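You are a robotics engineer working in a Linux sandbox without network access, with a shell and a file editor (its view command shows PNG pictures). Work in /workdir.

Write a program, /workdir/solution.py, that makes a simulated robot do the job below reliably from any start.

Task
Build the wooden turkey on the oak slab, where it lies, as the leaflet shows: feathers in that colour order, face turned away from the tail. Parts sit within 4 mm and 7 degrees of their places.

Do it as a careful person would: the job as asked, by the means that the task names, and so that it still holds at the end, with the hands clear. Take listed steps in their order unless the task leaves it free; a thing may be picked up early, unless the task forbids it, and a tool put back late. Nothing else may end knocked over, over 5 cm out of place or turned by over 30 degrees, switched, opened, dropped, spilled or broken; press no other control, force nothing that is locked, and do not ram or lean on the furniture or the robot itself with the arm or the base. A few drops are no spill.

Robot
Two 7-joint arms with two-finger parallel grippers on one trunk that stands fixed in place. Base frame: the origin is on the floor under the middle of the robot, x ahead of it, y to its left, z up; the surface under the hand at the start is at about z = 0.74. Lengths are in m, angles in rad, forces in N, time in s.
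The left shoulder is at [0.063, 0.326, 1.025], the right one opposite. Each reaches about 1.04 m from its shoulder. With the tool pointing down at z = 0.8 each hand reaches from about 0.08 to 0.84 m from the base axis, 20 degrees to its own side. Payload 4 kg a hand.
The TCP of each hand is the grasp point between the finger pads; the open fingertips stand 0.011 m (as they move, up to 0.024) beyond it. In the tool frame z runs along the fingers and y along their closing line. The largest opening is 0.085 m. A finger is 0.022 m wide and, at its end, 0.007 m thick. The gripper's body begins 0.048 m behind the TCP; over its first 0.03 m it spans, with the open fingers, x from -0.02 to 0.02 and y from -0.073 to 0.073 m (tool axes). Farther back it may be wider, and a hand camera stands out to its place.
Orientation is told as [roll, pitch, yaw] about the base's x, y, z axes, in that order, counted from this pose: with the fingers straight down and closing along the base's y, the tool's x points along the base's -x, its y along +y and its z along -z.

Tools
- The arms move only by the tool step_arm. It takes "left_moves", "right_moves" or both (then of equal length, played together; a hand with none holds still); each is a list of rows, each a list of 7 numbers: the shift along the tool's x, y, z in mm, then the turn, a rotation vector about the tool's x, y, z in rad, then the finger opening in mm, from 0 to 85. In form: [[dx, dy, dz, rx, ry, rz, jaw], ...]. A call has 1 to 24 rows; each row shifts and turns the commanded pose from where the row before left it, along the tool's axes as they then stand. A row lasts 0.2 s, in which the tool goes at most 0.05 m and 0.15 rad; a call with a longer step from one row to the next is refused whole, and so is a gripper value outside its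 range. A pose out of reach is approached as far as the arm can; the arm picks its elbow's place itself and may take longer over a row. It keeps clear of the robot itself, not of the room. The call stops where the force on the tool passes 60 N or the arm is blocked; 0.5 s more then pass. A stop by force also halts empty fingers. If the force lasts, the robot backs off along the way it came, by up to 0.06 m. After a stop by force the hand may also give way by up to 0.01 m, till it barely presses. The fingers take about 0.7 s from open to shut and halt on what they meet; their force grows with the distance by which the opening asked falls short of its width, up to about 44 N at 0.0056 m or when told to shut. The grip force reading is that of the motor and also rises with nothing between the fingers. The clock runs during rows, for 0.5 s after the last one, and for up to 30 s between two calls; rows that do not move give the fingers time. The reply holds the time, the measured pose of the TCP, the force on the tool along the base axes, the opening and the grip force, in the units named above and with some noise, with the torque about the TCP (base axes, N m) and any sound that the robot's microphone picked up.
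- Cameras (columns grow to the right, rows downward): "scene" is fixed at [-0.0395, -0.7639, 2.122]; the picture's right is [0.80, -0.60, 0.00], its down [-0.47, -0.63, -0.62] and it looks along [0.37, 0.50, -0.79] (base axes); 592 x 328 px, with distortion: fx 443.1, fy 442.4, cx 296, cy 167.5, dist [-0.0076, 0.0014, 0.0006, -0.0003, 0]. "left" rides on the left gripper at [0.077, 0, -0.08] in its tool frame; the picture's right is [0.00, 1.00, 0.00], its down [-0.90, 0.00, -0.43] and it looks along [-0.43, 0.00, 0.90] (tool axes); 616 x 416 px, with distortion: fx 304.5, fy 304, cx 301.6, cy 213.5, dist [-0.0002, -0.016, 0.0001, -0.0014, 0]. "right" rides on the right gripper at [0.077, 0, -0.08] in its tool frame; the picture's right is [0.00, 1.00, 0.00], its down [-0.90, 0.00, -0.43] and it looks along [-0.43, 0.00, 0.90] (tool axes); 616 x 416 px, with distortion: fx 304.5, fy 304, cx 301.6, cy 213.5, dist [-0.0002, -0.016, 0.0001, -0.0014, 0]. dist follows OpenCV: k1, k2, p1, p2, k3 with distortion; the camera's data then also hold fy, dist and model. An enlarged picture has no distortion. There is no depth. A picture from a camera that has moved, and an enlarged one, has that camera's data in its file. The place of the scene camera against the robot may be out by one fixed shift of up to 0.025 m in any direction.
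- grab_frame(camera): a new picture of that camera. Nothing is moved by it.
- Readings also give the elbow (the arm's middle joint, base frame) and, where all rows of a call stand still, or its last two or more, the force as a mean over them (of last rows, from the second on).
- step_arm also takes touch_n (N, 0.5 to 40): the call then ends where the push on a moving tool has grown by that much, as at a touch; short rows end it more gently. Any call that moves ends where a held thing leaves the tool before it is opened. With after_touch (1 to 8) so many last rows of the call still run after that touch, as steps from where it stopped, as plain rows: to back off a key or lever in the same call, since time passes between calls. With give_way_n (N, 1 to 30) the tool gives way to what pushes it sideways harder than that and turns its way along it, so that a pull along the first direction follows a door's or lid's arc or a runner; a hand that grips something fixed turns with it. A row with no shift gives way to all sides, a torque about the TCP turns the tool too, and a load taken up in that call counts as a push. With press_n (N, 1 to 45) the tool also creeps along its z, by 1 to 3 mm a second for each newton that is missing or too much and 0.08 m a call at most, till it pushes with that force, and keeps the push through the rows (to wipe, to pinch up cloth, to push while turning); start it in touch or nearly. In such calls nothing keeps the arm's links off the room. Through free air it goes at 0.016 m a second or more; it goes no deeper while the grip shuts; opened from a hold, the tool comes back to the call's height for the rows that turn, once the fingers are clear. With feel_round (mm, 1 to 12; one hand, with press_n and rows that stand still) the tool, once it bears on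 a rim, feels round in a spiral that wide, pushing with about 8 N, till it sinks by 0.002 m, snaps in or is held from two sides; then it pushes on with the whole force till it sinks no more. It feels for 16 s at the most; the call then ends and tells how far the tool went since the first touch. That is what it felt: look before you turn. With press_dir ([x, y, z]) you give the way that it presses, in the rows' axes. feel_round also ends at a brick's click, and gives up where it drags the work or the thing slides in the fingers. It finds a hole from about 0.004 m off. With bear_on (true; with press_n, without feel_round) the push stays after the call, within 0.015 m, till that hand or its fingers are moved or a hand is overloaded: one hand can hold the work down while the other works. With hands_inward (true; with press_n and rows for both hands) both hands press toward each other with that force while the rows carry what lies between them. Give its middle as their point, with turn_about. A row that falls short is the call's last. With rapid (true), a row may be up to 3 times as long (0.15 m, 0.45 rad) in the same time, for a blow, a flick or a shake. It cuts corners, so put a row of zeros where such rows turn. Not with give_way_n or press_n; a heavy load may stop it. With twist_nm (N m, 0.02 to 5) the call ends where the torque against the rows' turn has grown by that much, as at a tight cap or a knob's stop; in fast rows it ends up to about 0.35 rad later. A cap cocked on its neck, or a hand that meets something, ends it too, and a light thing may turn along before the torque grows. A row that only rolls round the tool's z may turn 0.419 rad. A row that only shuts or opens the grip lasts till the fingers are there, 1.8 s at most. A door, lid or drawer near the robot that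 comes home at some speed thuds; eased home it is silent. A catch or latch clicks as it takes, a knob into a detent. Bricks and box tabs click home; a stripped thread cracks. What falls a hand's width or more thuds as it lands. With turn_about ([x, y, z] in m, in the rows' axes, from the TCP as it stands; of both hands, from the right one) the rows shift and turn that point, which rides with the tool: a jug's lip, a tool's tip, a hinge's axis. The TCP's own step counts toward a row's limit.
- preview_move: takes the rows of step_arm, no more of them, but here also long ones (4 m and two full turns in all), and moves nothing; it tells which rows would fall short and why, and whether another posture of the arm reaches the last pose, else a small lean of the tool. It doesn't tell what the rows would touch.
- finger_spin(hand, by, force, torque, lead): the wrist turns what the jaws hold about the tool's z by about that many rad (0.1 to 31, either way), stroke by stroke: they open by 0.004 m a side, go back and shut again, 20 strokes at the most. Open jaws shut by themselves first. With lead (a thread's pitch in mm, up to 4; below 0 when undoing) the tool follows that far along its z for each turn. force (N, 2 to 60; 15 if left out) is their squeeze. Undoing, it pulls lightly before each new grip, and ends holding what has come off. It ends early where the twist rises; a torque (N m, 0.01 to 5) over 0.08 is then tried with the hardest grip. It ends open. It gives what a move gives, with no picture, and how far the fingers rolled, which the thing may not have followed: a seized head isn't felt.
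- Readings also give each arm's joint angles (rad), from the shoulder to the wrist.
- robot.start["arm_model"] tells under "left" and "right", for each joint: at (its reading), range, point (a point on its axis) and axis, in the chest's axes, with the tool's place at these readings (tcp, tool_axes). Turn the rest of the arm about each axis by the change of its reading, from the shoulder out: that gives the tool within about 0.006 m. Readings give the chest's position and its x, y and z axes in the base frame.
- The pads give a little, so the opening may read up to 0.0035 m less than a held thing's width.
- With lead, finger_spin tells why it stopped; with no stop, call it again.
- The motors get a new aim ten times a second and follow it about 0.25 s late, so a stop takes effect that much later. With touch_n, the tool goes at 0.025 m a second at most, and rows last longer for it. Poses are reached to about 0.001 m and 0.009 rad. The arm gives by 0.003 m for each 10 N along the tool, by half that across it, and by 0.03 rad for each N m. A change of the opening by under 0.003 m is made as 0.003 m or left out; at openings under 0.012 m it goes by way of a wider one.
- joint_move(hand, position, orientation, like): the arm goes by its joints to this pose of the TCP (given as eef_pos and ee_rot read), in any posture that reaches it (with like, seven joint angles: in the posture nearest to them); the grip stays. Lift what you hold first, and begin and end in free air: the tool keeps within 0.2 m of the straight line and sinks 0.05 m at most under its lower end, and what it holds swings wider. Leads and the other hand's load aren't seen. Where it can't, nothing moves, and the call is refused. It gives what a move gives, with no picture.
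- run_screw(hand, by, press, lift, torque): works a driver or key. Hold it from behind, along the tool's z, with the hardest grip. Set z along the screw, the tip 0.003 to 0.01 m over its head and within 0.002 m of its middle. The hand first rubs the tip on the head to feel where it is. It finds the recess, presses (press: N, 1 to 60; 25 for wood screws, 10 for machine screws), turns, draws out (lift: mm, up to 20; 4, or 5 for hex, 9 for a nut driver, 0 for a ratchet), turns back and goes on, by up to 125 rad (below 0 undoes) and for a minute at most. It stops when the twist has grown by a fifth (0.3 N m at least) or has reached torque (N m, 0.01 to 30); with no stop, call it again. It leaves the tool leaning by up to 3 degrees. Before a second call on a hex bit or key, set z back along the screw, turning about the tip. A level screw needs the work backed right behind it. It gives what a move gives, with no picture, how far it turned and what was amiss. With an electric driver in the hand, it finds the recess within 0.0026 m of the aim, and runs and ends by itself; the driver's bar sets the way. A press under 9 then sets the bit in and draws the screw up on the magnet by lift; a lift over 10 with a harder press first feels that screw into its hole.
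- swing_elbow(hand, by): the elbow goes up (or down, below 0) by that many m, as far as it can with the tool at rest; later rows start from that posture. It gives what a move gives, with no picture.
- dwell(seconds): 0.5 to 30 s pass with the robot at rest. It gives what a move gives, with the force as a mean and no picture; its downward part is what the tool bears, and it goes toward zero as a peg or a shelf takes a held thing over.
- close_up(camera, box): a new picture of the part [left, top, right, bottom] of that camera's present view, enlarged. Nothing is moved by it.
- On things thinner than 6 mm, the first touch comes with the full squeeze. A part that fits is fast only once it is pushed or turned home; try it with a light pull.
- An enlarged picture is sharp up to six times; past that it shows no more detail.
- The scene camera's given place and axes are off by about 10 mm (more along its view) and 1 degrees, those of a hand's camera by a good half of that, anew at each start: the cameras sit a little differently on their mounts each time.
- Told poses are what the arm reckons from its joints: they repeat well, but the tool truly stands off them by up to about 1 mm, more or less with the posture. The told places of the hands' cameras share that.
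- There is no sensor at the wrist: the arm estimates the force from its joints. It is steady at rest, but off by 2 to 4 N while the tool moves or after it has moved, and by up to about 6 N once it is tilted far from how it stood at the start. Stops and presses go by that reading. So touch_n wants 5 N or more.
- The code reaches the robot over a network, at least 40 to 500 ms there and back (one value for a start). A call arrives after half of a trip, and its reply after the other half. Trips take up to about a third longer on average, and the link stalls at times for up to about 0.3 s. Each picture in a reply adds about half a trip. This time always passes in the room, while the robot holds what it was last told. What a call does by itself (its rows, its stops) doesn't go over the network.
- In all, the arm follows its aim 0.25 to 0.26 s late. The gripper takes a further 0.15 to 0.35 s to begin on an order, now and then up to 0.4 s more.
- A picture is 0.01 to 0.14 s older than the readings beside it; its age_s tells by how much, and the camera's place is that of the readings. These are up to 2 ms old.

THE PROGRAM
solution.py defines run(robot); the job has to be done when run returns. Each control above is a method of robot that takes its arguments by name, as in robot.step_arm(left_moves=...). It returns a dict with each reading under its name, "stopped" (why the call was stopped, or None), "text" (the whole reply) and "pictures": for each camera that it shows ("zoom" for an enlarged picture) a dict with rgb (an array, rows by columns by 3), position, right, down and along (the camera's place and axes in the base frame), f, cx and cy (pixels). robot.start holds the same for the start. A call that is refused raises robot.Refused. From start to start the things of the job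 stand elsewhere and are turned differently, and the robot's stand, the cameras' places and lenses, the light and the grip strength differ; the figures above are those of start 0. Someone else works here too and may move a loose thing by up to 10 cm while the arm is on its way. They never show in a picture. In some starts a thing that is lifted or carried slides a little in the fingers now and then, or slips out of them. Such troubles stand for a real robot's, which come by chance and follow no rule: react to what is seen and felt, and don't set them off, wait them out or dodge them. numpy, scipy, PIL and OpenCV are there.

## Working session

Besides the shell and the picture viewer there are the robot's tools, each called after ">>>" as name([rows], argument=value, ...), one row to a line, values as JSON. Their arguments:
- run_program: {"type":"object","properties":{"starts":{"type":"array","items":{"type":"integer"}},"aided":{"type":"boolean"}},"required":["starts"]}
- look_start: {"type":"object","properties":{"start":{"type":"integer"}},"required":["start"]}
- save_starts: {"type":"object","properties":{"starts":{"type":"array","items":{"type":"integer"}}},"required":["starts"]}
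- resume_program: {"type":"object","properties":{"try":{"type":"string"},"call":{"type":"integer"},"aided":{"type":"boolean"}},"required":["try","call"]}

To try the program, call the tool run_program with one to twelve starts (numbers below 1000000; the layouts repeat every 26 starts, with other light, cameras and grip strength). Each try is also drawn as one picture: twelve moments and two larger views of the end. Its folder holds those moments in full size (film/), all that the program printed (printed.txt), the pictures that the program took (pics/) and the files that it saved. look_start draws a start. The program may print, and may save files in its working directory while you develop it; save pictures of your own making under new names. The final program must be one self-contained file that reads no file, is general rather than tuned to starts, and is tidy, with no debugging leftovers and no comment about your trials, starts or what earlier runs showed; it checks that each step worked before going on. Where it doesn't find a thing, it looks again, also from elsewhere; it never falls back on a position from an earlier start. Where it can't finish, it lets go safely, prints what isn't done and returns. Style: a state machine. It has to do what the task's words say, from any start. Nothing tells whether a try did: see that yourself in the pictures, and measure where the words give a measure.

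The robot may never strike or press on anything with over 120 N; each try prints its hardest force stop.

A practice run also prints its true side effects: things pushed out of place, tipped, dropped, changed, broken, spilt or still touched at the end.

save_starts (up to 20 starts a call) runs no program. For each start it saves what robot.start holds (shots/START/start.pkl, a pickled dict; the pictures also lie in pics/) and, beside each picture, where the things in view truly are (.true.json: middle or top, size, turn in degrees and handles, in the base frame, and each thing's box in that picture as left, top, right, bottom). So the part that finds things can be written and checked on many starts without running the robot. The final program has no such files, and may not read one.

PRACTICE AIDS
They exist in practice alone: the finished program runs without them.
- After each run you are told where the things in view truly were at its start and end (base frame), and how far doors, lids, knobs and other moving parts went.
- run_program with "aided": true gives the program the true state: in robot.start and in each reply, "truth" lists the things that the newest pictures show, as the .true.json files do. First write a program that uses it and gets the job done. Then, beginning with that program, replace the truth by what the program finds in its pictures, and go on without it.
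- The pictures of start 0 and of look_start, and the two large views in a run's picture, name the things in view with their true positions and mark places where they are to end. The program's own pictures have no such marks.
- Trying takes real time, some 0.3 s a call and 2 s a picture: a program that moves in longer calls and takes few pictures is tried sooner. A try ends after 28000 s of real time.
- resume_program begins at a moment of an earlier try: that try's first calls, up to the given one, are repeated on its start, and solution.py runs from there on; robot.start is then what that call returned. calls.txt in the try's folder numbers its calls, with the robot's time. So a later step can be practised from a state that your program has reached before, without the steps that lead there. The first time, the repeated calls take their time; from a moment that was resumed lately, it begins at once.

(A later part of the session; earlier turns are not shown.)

```bash
cd /workdir && wc -l src/*.py && cat src/80_machine.py
```

```text
    20 src/00_head.py
   327 src/10_geom.py
   215 src/20_kit.py
   206 src/30_vision.py
   116 src/40_arm.py
   432 src/50_world.py
   182 src/60_rig.py
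   214 src/70_find.py
   581 src/80_machine.py
  2293 total
# ---------------------------------------------------------------- the job

MOST_TROUBLES = 12
SEEN = 0.5
SIDEWAYS_FORCE = 6.5
STRONG_LEAD, WEAK_LEAD = 3.0, 1.9
# Where a hole is tried, in mm along and across the watching camera's line of sight, along which it judges worst.
TRIALS = np.array([(0, 0), (0, 0), (-0.8, 0), (0.8, 0), (-1.5, 0), (1.5, 0), (0, 0.7), (0, -0.7), (-0.9, 0.7),
                   (0.9, -0.7), (-0.9, -0.7), (0.9, 0.7)])
OVERVIEWS = [(70, -240), (-150, -200), (150, 0), (50, 250), (220, -300), (0, -480), (-150, 200), (220, 300), (0, 480)]


class State(Enum):
    SURVEY = auto()
    READ = auto()
    SORT = auto()
    CHOOSE = auto()
    LOCATE = auto()
    PICK = auto()
    DECIDE = auto()
    HAND_OVER = auto()
    CARRY = auto()
    AIM = auto()
    INSERT = auto()
    RELEASE = auto()
    INSPECT = auto()
    RECOVER = auto()
    PUT_DOWN = auto()
    CHECK_BOARD = auto()
    GIVE_UP = auto()
    DONE = auto()


def unlike(turns):
    """A preference for tool turns that, with the given ones, best reveal where the camera is mounted."""
    def prefer(tools, sights, share):
        every = np.concatenate([np.broadcast_to(turns, (len(tools),) + turns.shape), tools[:, None, :3, :3]], 1)
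        off = every - every.mean(1, keepdims=True)
        spread_of_turns = np.einsum("nkij,nkil->njl", off, off) + 0.05 * np.eye(3)
        return 6 * np.trace(np.linalg.inv(spread_of_turns), axis1=1, axis2=2) + 6 * (1 - share)
    return prefer


def across(eyes, target):
    """A preference for lines of sight that cross those from the given eyes."""
    earlier = [unit(target - eye) for eye in eyes]
    known = sum((np.eye(3) - np.outer(way, way) for way in earlier), 0.02 * np.eye(3))

    def prefer(tools, sights, share):
        total = known + share[:, None, None] * (np.eye(3) - sights[:, :, None] * sights[:, None, :])
        blur = np.sqrt(np.trace(np.linalg.inv(total), axis1=1, axis2=2))
        return (7 * blur if earlier else 0) + 12 * (1 - share)
    return prefer


def along(way, weight=18):
    """A preference for lines of sight near one direction."""
    return lambda tools, sights, share: weight * (1 - sights @ unit(way)) + 10 * (1 - share)


def square_to(sight, axis):
    """A preference for lines of sight at right angles both to another one and to an axis."""
    way = unit(np.cross(sight, axis))
    return lambda tools, sights, share: 30 * (1 - np.abs(sights @ way)) + 12 * (1 - share)


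def patch(frame, x, y, z):
    """Nine points that span x by y mm at a height in a frame."""
    return apply(frame, grid((-x / 2, 0, x / 2), (-y / 2, 0, y / 2), [z]) * MM)


def hold_doubt(arm, mm, degrees):
    """How a held part may have slid: mostly in the plane of the pads and round the closing line."""
    rocks = 1.5 + arm.grasp.cost
    return doubt((mm, 1.5, mm), (min(rocks, degrees), degrees, min(rocks, degrees)), inv(arm.hold))


class Builder:
    """The state machine. Each state is a method that returns the next state."""

    def __init__(self, robot):
        self.robot, self.world = robot, World(robot.start)
        self.rig = Rig(robot, self.world)
        self.part = self.way = None
        self.troubles, self.misses, self.inspections = Counter(), 0, 0
        self.failed = None

    def run(self):
        state = State.SURVEY
        while state is not State.DONE:
            try:
                state = getattr(self, state.name.lower())()
            except (Trouble, self.robot.Refused, ValueError, IndexError, cv2.error) as trouble:
                state = self.troubled(state, trouble)
        if not self.world.parts:
            print("not done: the whole turkey")
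        for part in self.world.parts:
            if not part.seated:
                print(f"not done: the {part.name}")

    def troubled(self, state, trouble):
        """Notes what went wrong, so that the next try is made differently, and picks the next state."""
        print(f"{state.name.lower()}: {trouble}")
        self.troubles[self.part] += 1
        self.world.shunned += [arm.camera[:3, 3] for arm in self.world.arms]
        if self.way:
            self.world.mishaps.append((self.part, getattr(self.way, "take", self.way).grasp))
        if state is State.GIVE_UP:
            return State.DONE
        if state is not State.RECOVER:
            self.failed = state
        return State.RECOVER if self.troubles[self.part] < MOST_TROUBLES + 3 else State.GIVE_UP

    @property
    def holder(self):
        return next((arm for arm in self.world.arms if arm.load), None)

    def nearer(self, point):
        """The arms that hold nothing, the nearer to a point first."""
        arms = [arm for arm in self.world.arms if not arm.load]
        return sorted(arms, key=lambda arm: np.linalg.norm(arm.chain.shoulder - point))

    def look_at(self, points, prefer, **options):
        """Brings a free hand's camera to where it sees the points, and returns that arm."""
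        for arm in self.nearer(points.mean(0)):
            self.rig.keep_side(arm.other, points.mean(0), 0.25)
            if self.rig.take_viewpoint(arm, [points], prefer, **options):
                return arm
        raise Trouble("no place to look from")

    def find_board(self, views):
        """The board's rough pose, from the views and a picture of the whole scene."""
        scene = self.robot.grab_frame(camera="scene")["pictures"]["scene"]
        arms = [thing for arm in self.world.arms for thing in arm.things()]
        where = bluest_place([*views, View(scene, Frame(camera_pose(scene)), Frame(np.eye(4)), arms)])
        if where is None:
            raise Trouble("the board is not in sight")
        return where

    @staticmethod
    def place_board(views, where):
        """The board's exact pose."""
        both = Thing(BOARD_AND_SLAB, where, doubt((15, 15, 2), (0.05, 0.05, 2)))
        refine(views, [both], blurs=(14, 10, 7, 5, 3.5, 2.5, 1.7, 1.2, 0.8, 0.5))
        if support(views, both, blur=0.8)[0] < 0.45:
            raise Trouble("the board is not where it seemed to be")
        return both.pose

    def survey(self):
        """Finds the board and, from several views of it, how the hands' cameras sit."""
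        world, rig = self.world, self.rig
        for arm in world.arms:
            arm.mount.put(np.eye(4), doubt(5, 0.6))
        views = [rig.snap(arm) for arm in world.arms]
        where = self.find_board(views)
        world.board, world.slab = Thing(BOARD, where), Thing(SLAB, where)
        world.leaflet = Thing(LEAFLET, where @ LEAFLET_PLACE)
        for arm in world.right, world.left:
            turns = [arm.pose[:3, :3]]
            for _ in range(3):
                rig.take_viewpoint(arm, [patch(where, 130, 170, 33)], unlike(np.array(turns)), lowest=40)
                turns.append(arm.pose[:3, :3])
                views.append(rig.snap(arm))
            if arm is world.right:
                rig.park(arm)
        world.board.pose = world.slab.pose = self.place_board(views, where)
        top = apply(world.board.pose, grid(np.arange(-95, 190, 15), np.arange(-370, 370, 15), [0.2]) * MM)
        for arm in world.arms:
            arm.mount.put(arm.mount.pose)
            tints = [view.tint(top, world.seen()) for view in views if view.mount is arm.mount]
            arm.blue = arm.blue + np.median([tint for tint in tints if tint is not None], axis=0)
        return State.READ

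    def read(self):
        """Reads the order of the feathers' colours off the leaflet."""
        world, leaflet = self.world, self.world.leaflet
        face = leaflet.pose @ spin(EY, -90)
        arm = self.look_at(patch(face, 200, 300, 15), along(-face[:3, 2]), ranges=(0.42, 0.5))
        view = self.rig.snap(arm)
        leaflet.put(world.board.pose @ LEAFLET_PLACE, doubt((20, 25, 5), (1, 2, 3), spin(EY, -30)))
        refine([view], [leaflet], blurs=(18, 13, 9, 6, 4, 2.5, 1.5, 1))
        if support([view], leaflet, blur=1)[0] < 0.5:
            raise Trouble("the leaflet is not clearly seen")
        view = self.rig.zoom(arm, apply(leaflet.pose, PRINTED_FEATHERS[3]), 90 * MM)
        refine([view], [leaflet], blurs=(4, 3, 2, 1, 0.6))
        dots = PRINTED_FEATHERS[:, None] + grid([0], range(-2, 3), range(-2, 3)) * MM
        trials = apply(leaflet.pose, dots + grid([0], range(-4, 5), range(-4, 5))[:, None, None] * MM)
        if not view.shows(trials.reshape(-1, 3), ()).all():
            raise Trouble("the leaflet's feathers are hidden")
        colours = view.colours_at(trials)
        tints = np.median(colours[colours[..., 2].mean((1, 2)).argmin()], axis=1)
        world.parts = parts_in_order(world.slab, name_feathers(tints))
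        return State.SORT

    def sort(self):
        """Takes the racks' contents for granted until each is picked, and tells the feathers by colour."""
        world, board = self.world, self.world.board.pose
        racked = [Thing(FEATHER.shape, board @ place) for place in FEATHER_RACK]
        arm = self.look_at(patch(board @ shift(5, 260), 120, 180, 80), along(board[:3, :3] @ (1, 0, -1.2)),
                           ranges=(0.3, 0.38), lowest=46)
        view = self.rig.snap(arm)
        tints = [view.tint(apply(feather.pose, FEATHER.shape.core), racked[:i] + racked[i + 1:])
                 for i, feather in enumerate(racked)]
        if any(tint is None for tint in tints):
            raise Trouble("a feather is hidden")
        places = [*zip(name_feathers(tints), FEATHER_RACK), ("tail", TAIL_RACK), *(("wing", r) for r in WING_RACK)]
        for colour, place in places:
            part = next(part for part in world.parts if part.colour == colour and not part.known)
            part.put(board @ place)
            part.known = True
        return State.CHOOSE

    def choose(self):
        self.way = None
        if not all(part.known for part in self.world.parts):
            return State.LOCATE
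        self.part = next((part for part in self.world.parts if not part.seated), None)
        return State.PICK if self.part else State.INSPECT

    def locate(self):
        """Searches the table for the parts whose places are not known, first where they were last."""
        world = self.world
        for part in world.parts:
            if not part.known and part.misfit()[0] < 90 * MM:
                seats = [part.goal @ shift(z=share * part.kind.travel) for share in (0, 0.5, 1)]
                self.examine(part, apply(part.goal, part.shape.centre), [*seats, part.pose])
        missing = [part for part in world.parts if not part.known]
        if not missing:
            return State.CHOOSE
        places = [world.ground(part.centre[None])[0] for part in missing if part.pose[:3, 3].any()]
        places += [apply(world.board.pose, np.array([x, y, 0]) * MM) for x, y in OVERVIEWS]
        leads, tried = [], []

        def follow_up(least, count):
            for score, part, centre in sorted(leads, key=lambda lead: -lead[0]):
                taken = [other.centre for other in missing if other.known] + [at for p, at in tried if p is part]
                fresh = not part.known and all(np.linalg.norm(centre - at) > 35 * MM for at in taken)
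                if score > least and fresh and count:
                    tried.append((part, centre))
                    self.examine(part, centre)
                    count -= 1
            return all(part.known for part in missing)

        for i, place in enumerate(places):
            arm = self.look_at(patch(pose(at=place), 160, 200, 45), along(-EZ), ranges=(0.34, 0.44), lowest=46)
            evidence = Evidence(self.rig.snap(arm), world.seen(), [world.stand()])
            for part, spot in product([part for part in missing if not part.known], evidence.spots(world)):
                scores, poses = search([evidence], part, part.kind.resting, spot, (0, 14))
                leads.append((scores[0], part, apply(poses[0], part.shape.centre)))
            if follow_up(STRONG_LEAD, len(missing) + 1) or (i % 3 == 2 and follow_up(WEAK_LEAD, 2)):
                return State.CHOOSE
        if follow_up(0, 6):
            return State.CHOOSE
        raise Trouble("not found: " + ", ".join(part.name for part in missing if not part.known))

    def examine(self, part, centre, hunches=()):
        """Looks closely at a place, from two or three sides, and notes the part if it is there."""
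        world, views = self.world, []
        points = centre + 12 * MM * all_ways(20) + 6 * MM * EZ
        for _ in range(3):
            arm = self.look_at(points, across([view.camera[:3, 3] for view in views], centre), lowest=33)
            views.append(self.rig.zoom(arm, centre, part.shape.radius + 35 * MM))
            if len(views) > 1:
                where, share = identify(views, world, part, world.ground(centre[None])[0], hunches)
                found = Part(part.name, part.kind, part.colour, part.host, np.eye(4))
                found.put(where)
                rivals = [other for other in world.parts if other.kind is part.kind and not other.known]
                if share < 0.5 or not fits_colour(views, found, world.seen(), rivals):
                    return
                if share > (0.76 if len(views) == 2 else 0.62):
                    part.put(where)
                    part.judge(True)
                    if not part.seated:
                        world.settle(part)
                    return

    def pick(self):
        """Takes the next part, after a last look at it from just behind the grasp."""
        world, rig, part = self.world, self.rig, self.part
        way = self.way = world.plan(part, world.picks(part))[0]
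        arm, planned = way.arm, part.pose
        rig.make_room(way)
        rig.grip(arm, way.opening)
        rig.travel(arm, way.joints[0], way.path[0])
        views = self.look_from([arm], part.centre, part.shape.radius + 12 * MM)
        upright, foot = planned[2, 2] > 0.99, shift(z=8)
        part.put(planned, doubt(2, 2.5, foot) if upright else doubt(2, 1.5, pose(at=part.shape.centre)))
        leans = [planned @ foot @ spin(EY, angle) @ inv(foot) for angle in (-3, 3) if upright]
        share = fit(views, [part], world.seen(), (1.5, 3), leans)[0]
        if share < (0.55 if fits_colour(views, part, world.seen(part)) else 0.8):
            part.known = False
            raise Trouble(f"the {part.name} is not where it was")
        if upright:
            part.pose = pose(at=(part.pose @ foot)[:3, 3]) @ plumb(part.pose) @ inv(foot)
        else:
            world.settle(part)
        self.take(way, part.pose @ inv(planned) @ way.path[1] @ shift(z=0 if upright else 1.5))
        stopped = rig.glide(arm, [lift_of(part) @ arm.aim], 0.25)
        if stopped:
            raise Trouble(f"the {part.name} does not come free: {stopped}")
        return State.DECIDE

    def take(self, way, tool):
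        """Goes in to a grasp and shuts the hand on the part."""
        rig, arm, part = self.rig, way.arm, self.part
        rig.move(arm, [tool @ shift(z=-40)], 0.5)
        if rig.glide(arm, [tool @ shift(z=-6)], 0.12, touch_n=12):
            raise Trouble(f"the fingers met something on the way to the {part.name}")
        rig.steer(arm, tool, 0.1)
        rig.grip(arm, 0)
        if not max(way.grasp.width - 6, 2.5) < arm.opening < way.grasp.width + 4:
            raise Trouble(f"the fingers shut to {arm.opening:.1f} mm on the {part.name}")
        arm.load, arm.grasp, arm.hold = part, way.grasp, inv(arm.pose) @ part.pose

    def see_hold(self, arm, views, *hosts):
        """Fits the held part and any host to the pictures; gives the shares of them that these bear out."""
        world, part = self.world, arm.load
        holds = squared(part, arm.hold, arm.opening)
        first = arm.hold if gap(arm.hold, holds[0])[1] < 3 * DEG and hosts else holds[0]
        part.put(arm.pose @ first, hold_doubt(arm, 3, 5) if len(views) > 1 else hold_doubt(arm, 2, 3))
        guesses = (guess for hold in holds[:2] for guess in slides(views, world, part, arm.pose, hold))
        shares = fit(views, [part, *hosts], world.seen(), guesses=guesses, odds=1.2)
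        arm.hold = inv(arm.pose) @ part.pose if shares[0] > SEEN else first
        part.pose = arm.pose @ arm.hold
        return shares

    def look_from(self, arms, target, radius):
        """Enlarged pictures by the arms' cameras. The first is taken as true, since its arm is to move."""
        views = [self.rig.zoom(arm, target, radius) for arm in arms]
        for view, trust in zip(views, (None, doubt(2, 0.15))):
            view.told.put(view.told.guess, trust)
        return views

    def decide(self):
        """Sees how the part sits in the hand, and chooses between seating it and handing it over."""
        arm, part = self.holder, self.part
        self.see_hold(arm, self.look_from([arm], part.centre, part.shape.radius + 12 * MM))
        grasp = Grasp(inv(arm.hold), arm.grasp.width, arm.grasp.cost)
        self.way = self.world.plan(part, [Way(arm, grasp, arm.pose[None], arm.joints[None], 0, 0)])[1]
        return State.HAND_OVER if isinstance(self.way, Meeting) else State.CARRY

    def hand_over(self):
        rig, part, give, take = self.rig, self.part, self.way.give, self.way.take
        giver, taker = give.arm, take.arm
        rig.make_room(give)
        rig.travel(giver, give.joints[0], give.path[0])
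        rig.grip(taker, take.opening)
        rig.travel(taker, take.joints[0], take.path[0])
        if self.see_hold(giver, self.look_from((taker, giver), part.centre, part.shape.radius + 20 * MM))[0] < SEEN:
            raise Trouble(f"the {part.name} is not clearly seen in the hand")
        tool = part.pose @ take.grasp.tool
        if gap(tool, take.path[1])[0] > 7 * MM or gap(tool, take.path[1])[1] > 7 * DEG:
            return State.DECIDE
        self.take(take, tool)
        giver.load = None
        rig.grip(giver, give.opening)
        rig.move(giver, [giver.aim @ shift(z=-STANDOFF)], 0.3)
        return State.DECIDE

    def carry(self):
        """Brings the part over its place, and the other hand's camera to where it sees the joint."""
        rig, way, part = self.rig, self.way, self.part
        arm = way.arm
        rig.make_room(way)
        rig.travel(arm, way.joints[2], way.path[2])
        self.misses = 0
        entry, near = part.goal @ shift(z=part.kind.travel), self.tool_for(APPROACH / 2)
        screens = [Thing(part.shape, near @ arm.hold), Thing(hand(arm.opening).shape, near)]
        skin = apply(screens[0].pose, part.shape.skin)
        groups = [apply(entry, np.c_[ring(5, 7, 12), np.ones(13)] * MM), skin[part.shape.skin[:, 2] < 12 * MM], skin]
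        prefer = square_to((entry - arm.camera)[:3, 3], entry[:3, 2])
        if not rig.take_viewpoint(arm.other, groups, prefer, keep_clear=way.swept(), screens=screens):
            raise Trouble(f"no place from which to watch the {part.name}")
        return State.AIM

    def see_joint(self, arm):
        """Fits the part and its host to both hands' pictures; gives the shares that these bear out."""
        world, part, host = self.world, self.part, self.part.host
        middle = (part.centre + 2 * apply(part.goal, part.kind.travel * MM * EZ)) / 3
        views = self.look_from((arm, arm.other), middle, 70 * MM)
        if host is world.slab:
            host.put(host.pose, doubt(2, 0.1))
        else:
            host.put(host.pose if host.misfit()[0] < 3 * MM else host.goal, doubt(2, 1))
        if arm.load:
            shares = self.see_hold(arm, views, host)
        else:
            part.put(part.pose, doubt(2, 3))
            shares = fit(views, [part, host], world.seen())
        part.pose = part.kind.alike(part.pose, part.goal)
        if arm.load:
            arm.hold = inv(arm.pose) @ part.pose
        return shares

    def tool_for(self, height, aside=(0, 0)):
        """The holder's pose that has the part's tip so many mm before its hole."""
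        return self.part.goal @ shift(*aside, self.part.kind.travel + height) @ inv(self.holder.hold)

    def tip_error(self):
        """The part's tip in mm from the mouth of its hole, in the hole's axes."""
        return (inv(self.part.goal) @ self.part.pose)[:3, 3] / MM - self.part.kind.travel * EZ

    def aim(self):
        """Lines the part up with its hole, in steps, looking anew at each."""
        rig, arm, part = self.rig, self.holder, self.part
        for height in (9, 4, 4, 4):
            shares = self.see_joint(arm)
            if min(shares) < SEEN or shares[0] < 0.65 - 0.04 * self.troubles[part]:
                raise Trouble(f"the {part.name} and its place are not clearly seen")
            off, tilt = gap(self.tool_for(self.tip_error()[2]), arm.pose)
            if off > 12 * MM or tilt > 8 * DEG:
                rig.move(arm, [pose(at=part.goal[:3, 2] * max(APPROACH - self.tip_error()[2], 0) * MM) @ arm.aim])
                return State.DECIDE
            if self.tip_error()[2] < 7 and np.hypot(*self.tip_error()[:2]) < 2.5 and tilt < 1.5 * DEG:
                break
            rig.steer(arm, self.tool_for(max(height, self.tip_error()[2] - 4)), 0.3)
            rig.steer(arm, self.tool_for(height), 0.15)
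        return State.INSERT

    def line_up(self, arm, aside):
        """Brings the tip just before its hole, in small steps since the joints stick and slip."""
        self.rig.steer(arm, self.tool_for(2.5, aside), 0.05)
        for allowed in np.linspace(0.35, 0.75, 10):
            off = self.tip_error() - (*aside, 1.6)
            if np.hypot(*off[:2]) < allowed and abs(off[2]) < 1.3:
                return
            self.rig.glide(arm, [pose(at=-0.6 * MM * self.part.goal[:3, :3] @ off) @ arm.aim], 0.05)

    def push(self, arm, depth, speed, **options):
        """Moves the held part along the line of its hole, aiming its tip at a depth in mm."""
        way = -(self.tip_error()[2] + depth) * MM * self.part.goal[:3, 2]
        return self.rig.glide(arm, [pose(at=way) @ arm.aim], speed, **options)

    def insert(self):
        """Tries the hole with a short push; if the tip goes in, pushes the part home and looks."""
        arm, part = self.holder, self.part
        x, y = unit((inv(part.goal) @ arm.other.camera)[:2, 3])
        self.line_up(arm, TRIALS[self.misses] @ [(x, y), (-y, x)])
        free, axis, travel = arm.force, part.goal[:3, 2], part.kind.travel
        hardest = SIDEWAYS_FORCE / max(np.hypot(*axis[:2]), 0.4)
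        self.push(arm, 4.5, 0.03)
        for _ in range(4 if self.tip_error()[2] < -2.2 else 0):
            self.push(arm, travel + 1.5, 0.06, touch_n=hardest)
            self.see_joint(arm)
            blocked = (arm.force - free) @ axis > hardest
            if self.tip_error()[2] + travel < (2.5 if blocked else 1.0) and part.misfit()[1] < 5 * DEG:
                return State.RELEASE
            if blocked:
                break
        self.misses += 1
        self.rig.glide(arm, [pose(at=(6 - self.tip_error()[2]) * MM * axis) @ arm.pose], 0.1)
        if self.misses == len(TRIALS):
            raise Trouble(f"the {part.name} does not go in")
        return State.AIM

    def release(self):
        """Lets go, backs off and checks that the part stays in its place."""
        rig, arm, part = self.rig, self.holder, self.part
        rig.glide(arm, [arm.pose], 0.05)
        arm.load = None
        rig.grip(arm, self.way.opening)
        rig.move(arm, [arm.aim @ shift(z=-STANDOFF)], 0.25)
        part.judge(self.see_joint(arm)[0] > SEEN)
        if not part.seated:
            raise Trouble(f"the {part.name} is not in its place")
        self.world.shunned.clear()
        return State.CHOOSE

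    def inspect(self):
        """Looks the whole turkey over from two sides, and takes the hands away if all is well."""
        world, rig, views = self.world, self.rig, []
        self.part, self.inspections = None, self.inspections + 1
        middle = apply(world.slab.pose, np.array([0, 0, 0.12]))
        for side in (-1, 1):
            arm = self.look_at(middle + 0.05 * all_ways(20),
                               along(world.slab.pose[:3, :3] @ (1, 0.7 * side, -0.9), 90), ranges=(0.32, 0.38))
            views.append(rig.zoom(arm, middle, 135 * MM))
        for thing in [world.slab, *world.parts]:
            thing.put(thing.pose, doubt(1, 0.1) if thing is world.slab else doubt(1.5, 1.5))
        shares = fit(views, [world.slab, *world.parts], world.seen(), (1.2, 2.5))[1:]
        for part, share in zip(world.parts, shares):
            part.judge(share > 0.3)
        loose = [part for part in world.parts if not part.seated]
        if loose and self.inspections < 3 and not any(part.seated and part.host in loose for part in world.parts):
            return State.CHOOSE
        for arm in world.arms:
            rig.park(arm)
        return State.DONE

    def recover(self):
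        """Gets both hands clear of what they are near, and goes on from where that leaves things."""
        count = self.troubles[self.part]
        for arm in sorted(self.world.arms, key=lambda arm: arm.load is not None):
            self.back_off(arm)
        if self.holder:
            return State.PUT_DOWN if count >= MOST_TROUBLES or count % 5 == 0 else State.DECIDE
        if count >= MOST_TROUBLES:
            return State.GIVE_UP
        if self.failed in (State.SURVEY, State.READ, State.SORT):
            for arm in self.world.arms:
                self.rig.park(arm)
            return self.failed
        return State.CHECK_BOARD

    def back_off(self, arm):
        """Draws a held part clear, or else lets go of it; draws an empty hand back."""
        world, rig, part = self.world, self.rig, arm.load
        arm.aim = arm.pose
        if part:
            if distance(apply(part.pose, part.shape.skin), world.things(part), FAR).min() > 8 * MM:
                return
            if not rig.glide(arm, [lift_of(part) @ arm.aim], 0.2, touch_n=25):
                return
            arm.load, part.known = None, False
        if arm.jaw == 0:
            rig.grip(arm, arm.opening + 10)
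        near = world.things() + arm.other.things() + [part for part in world.parts if not part.known]
        if world.board and hand_room(arm.pose, arm.opening, near) < 12 * MM:
            rig.glide(arm, [arm.aim @ shift(z=-STANDOFF)], 0.25, touch_n=25)
            if self.part and not self.holder and not self.part.seated:
                self.part.known = False

    def put_down(self):
        """Lowers the held part onto a free spot and lets go of it."""
        world, rig, arm, part = self.world, self.rig, self.holder, self.holder.load
        spots = world.ground(apply(world.board.pose, grid((-160, 140), range(-400, 401, 50), [0]) * MM))
        free = distance(spots + 35 * MM * EZ, [world.stand(), world.slab,
                                               *(p for p in world.parts if p.known and p is not part)], 0.12)
        tools = pose(TOOL_DOWN) @ ALL_ROUND[::3]
        lowest = np.minimum(apply(tools @ arm.hold, part.shape.corners)[..., 2].min(1), -25 * MM)
        tools = pose(at=spots[:, None] + np.outer(40 * MM - lowest, EZ)) @ tools
        joints, cost = arm.chain.follow(tools.reshape(-1, 1, 4, 4), arm.joints)
        cost = cost - 150 * np.repeat(free, tools.shape[1])
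        rig.park(arm.other)
        for i in np.argsort(cost)[:6]:
            if np.isfinite(cost[i]) and world.route(arm, joints[i, 0], tools.reshape(-1, 4, 4)[i]):
                rig.travel(arm, joints[i, 0], tools.reshape(-1, 4, 4)[i])
                break
        self.let_go(arm)
        return State.RECOVER

    def let_go(self, arm):
        """Lowers a hand until it or its load touches something, and opens it there."""
        part, arm.load = arm.load, None
        part.known = False
        drop = arm.pose[2, 3] - self.world.ground(arm.pose[None, :3, 3])[0, 2] - 25 * MM
        self.rig.glide(arm, [pose(at=-drop * EZ) @ arm.aim], 0.1, touch_n=6)
        part.pose = arm.pose @ arm.hold
        self.rig.grip(arm, arm.opening + 25)
        self.rig.glide(arm, [arm.aim @ shift(z=-STANDOFF)], 0.25, touch_n=25)

    def check_board(self):
        """Sees whether the board or the slab has been moved, and moves what stands on them along."""
        world, rig = self.world, self.rig
        board, slab = world.board.pose, world.slab.pose
        arm = self.look_at(patch(slab @ shift(-30), 110, 200, 33), along(-EZ), ranges=(0.36, 0.44), lowest=46)
        views = [rig.snap(arm)]
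        views[0].told.put(views[0].told.guess)
        for thing in world.board, world.slab:
            thing.put(thing.pose, doubt((10, 10, 0.3), (0.05, 0.05, 2)))
        if min(fit(views, [world.board, world.slab], world.seen(), (1.5, 4, 10))) < 0.5:
            world.board.put(board)
            world.slab.put(slab)
            world.board.pose = world.slab.pose = self.place_board(views, self.find_board(views))
        for part in world.parts:
            if part.seated:
                part.pose = world.slab.pose @ inv(slab) @ part.pose
            elif BOARD.solids[0].heights(apply(inv(board), part.centre) * (1, 1, 0)).max() < MM:
                part.pose = world.board.pose @ inv(board) @ part.pose
        return State.CHOOSE

    def give_up(self):
        if self.holder:
            self.let_go(self.holder)
        for arm in self.world.arms:
            self.rig.park(arm)
        return State.DONE


def run(robot):
    Builder(robot).run()
```

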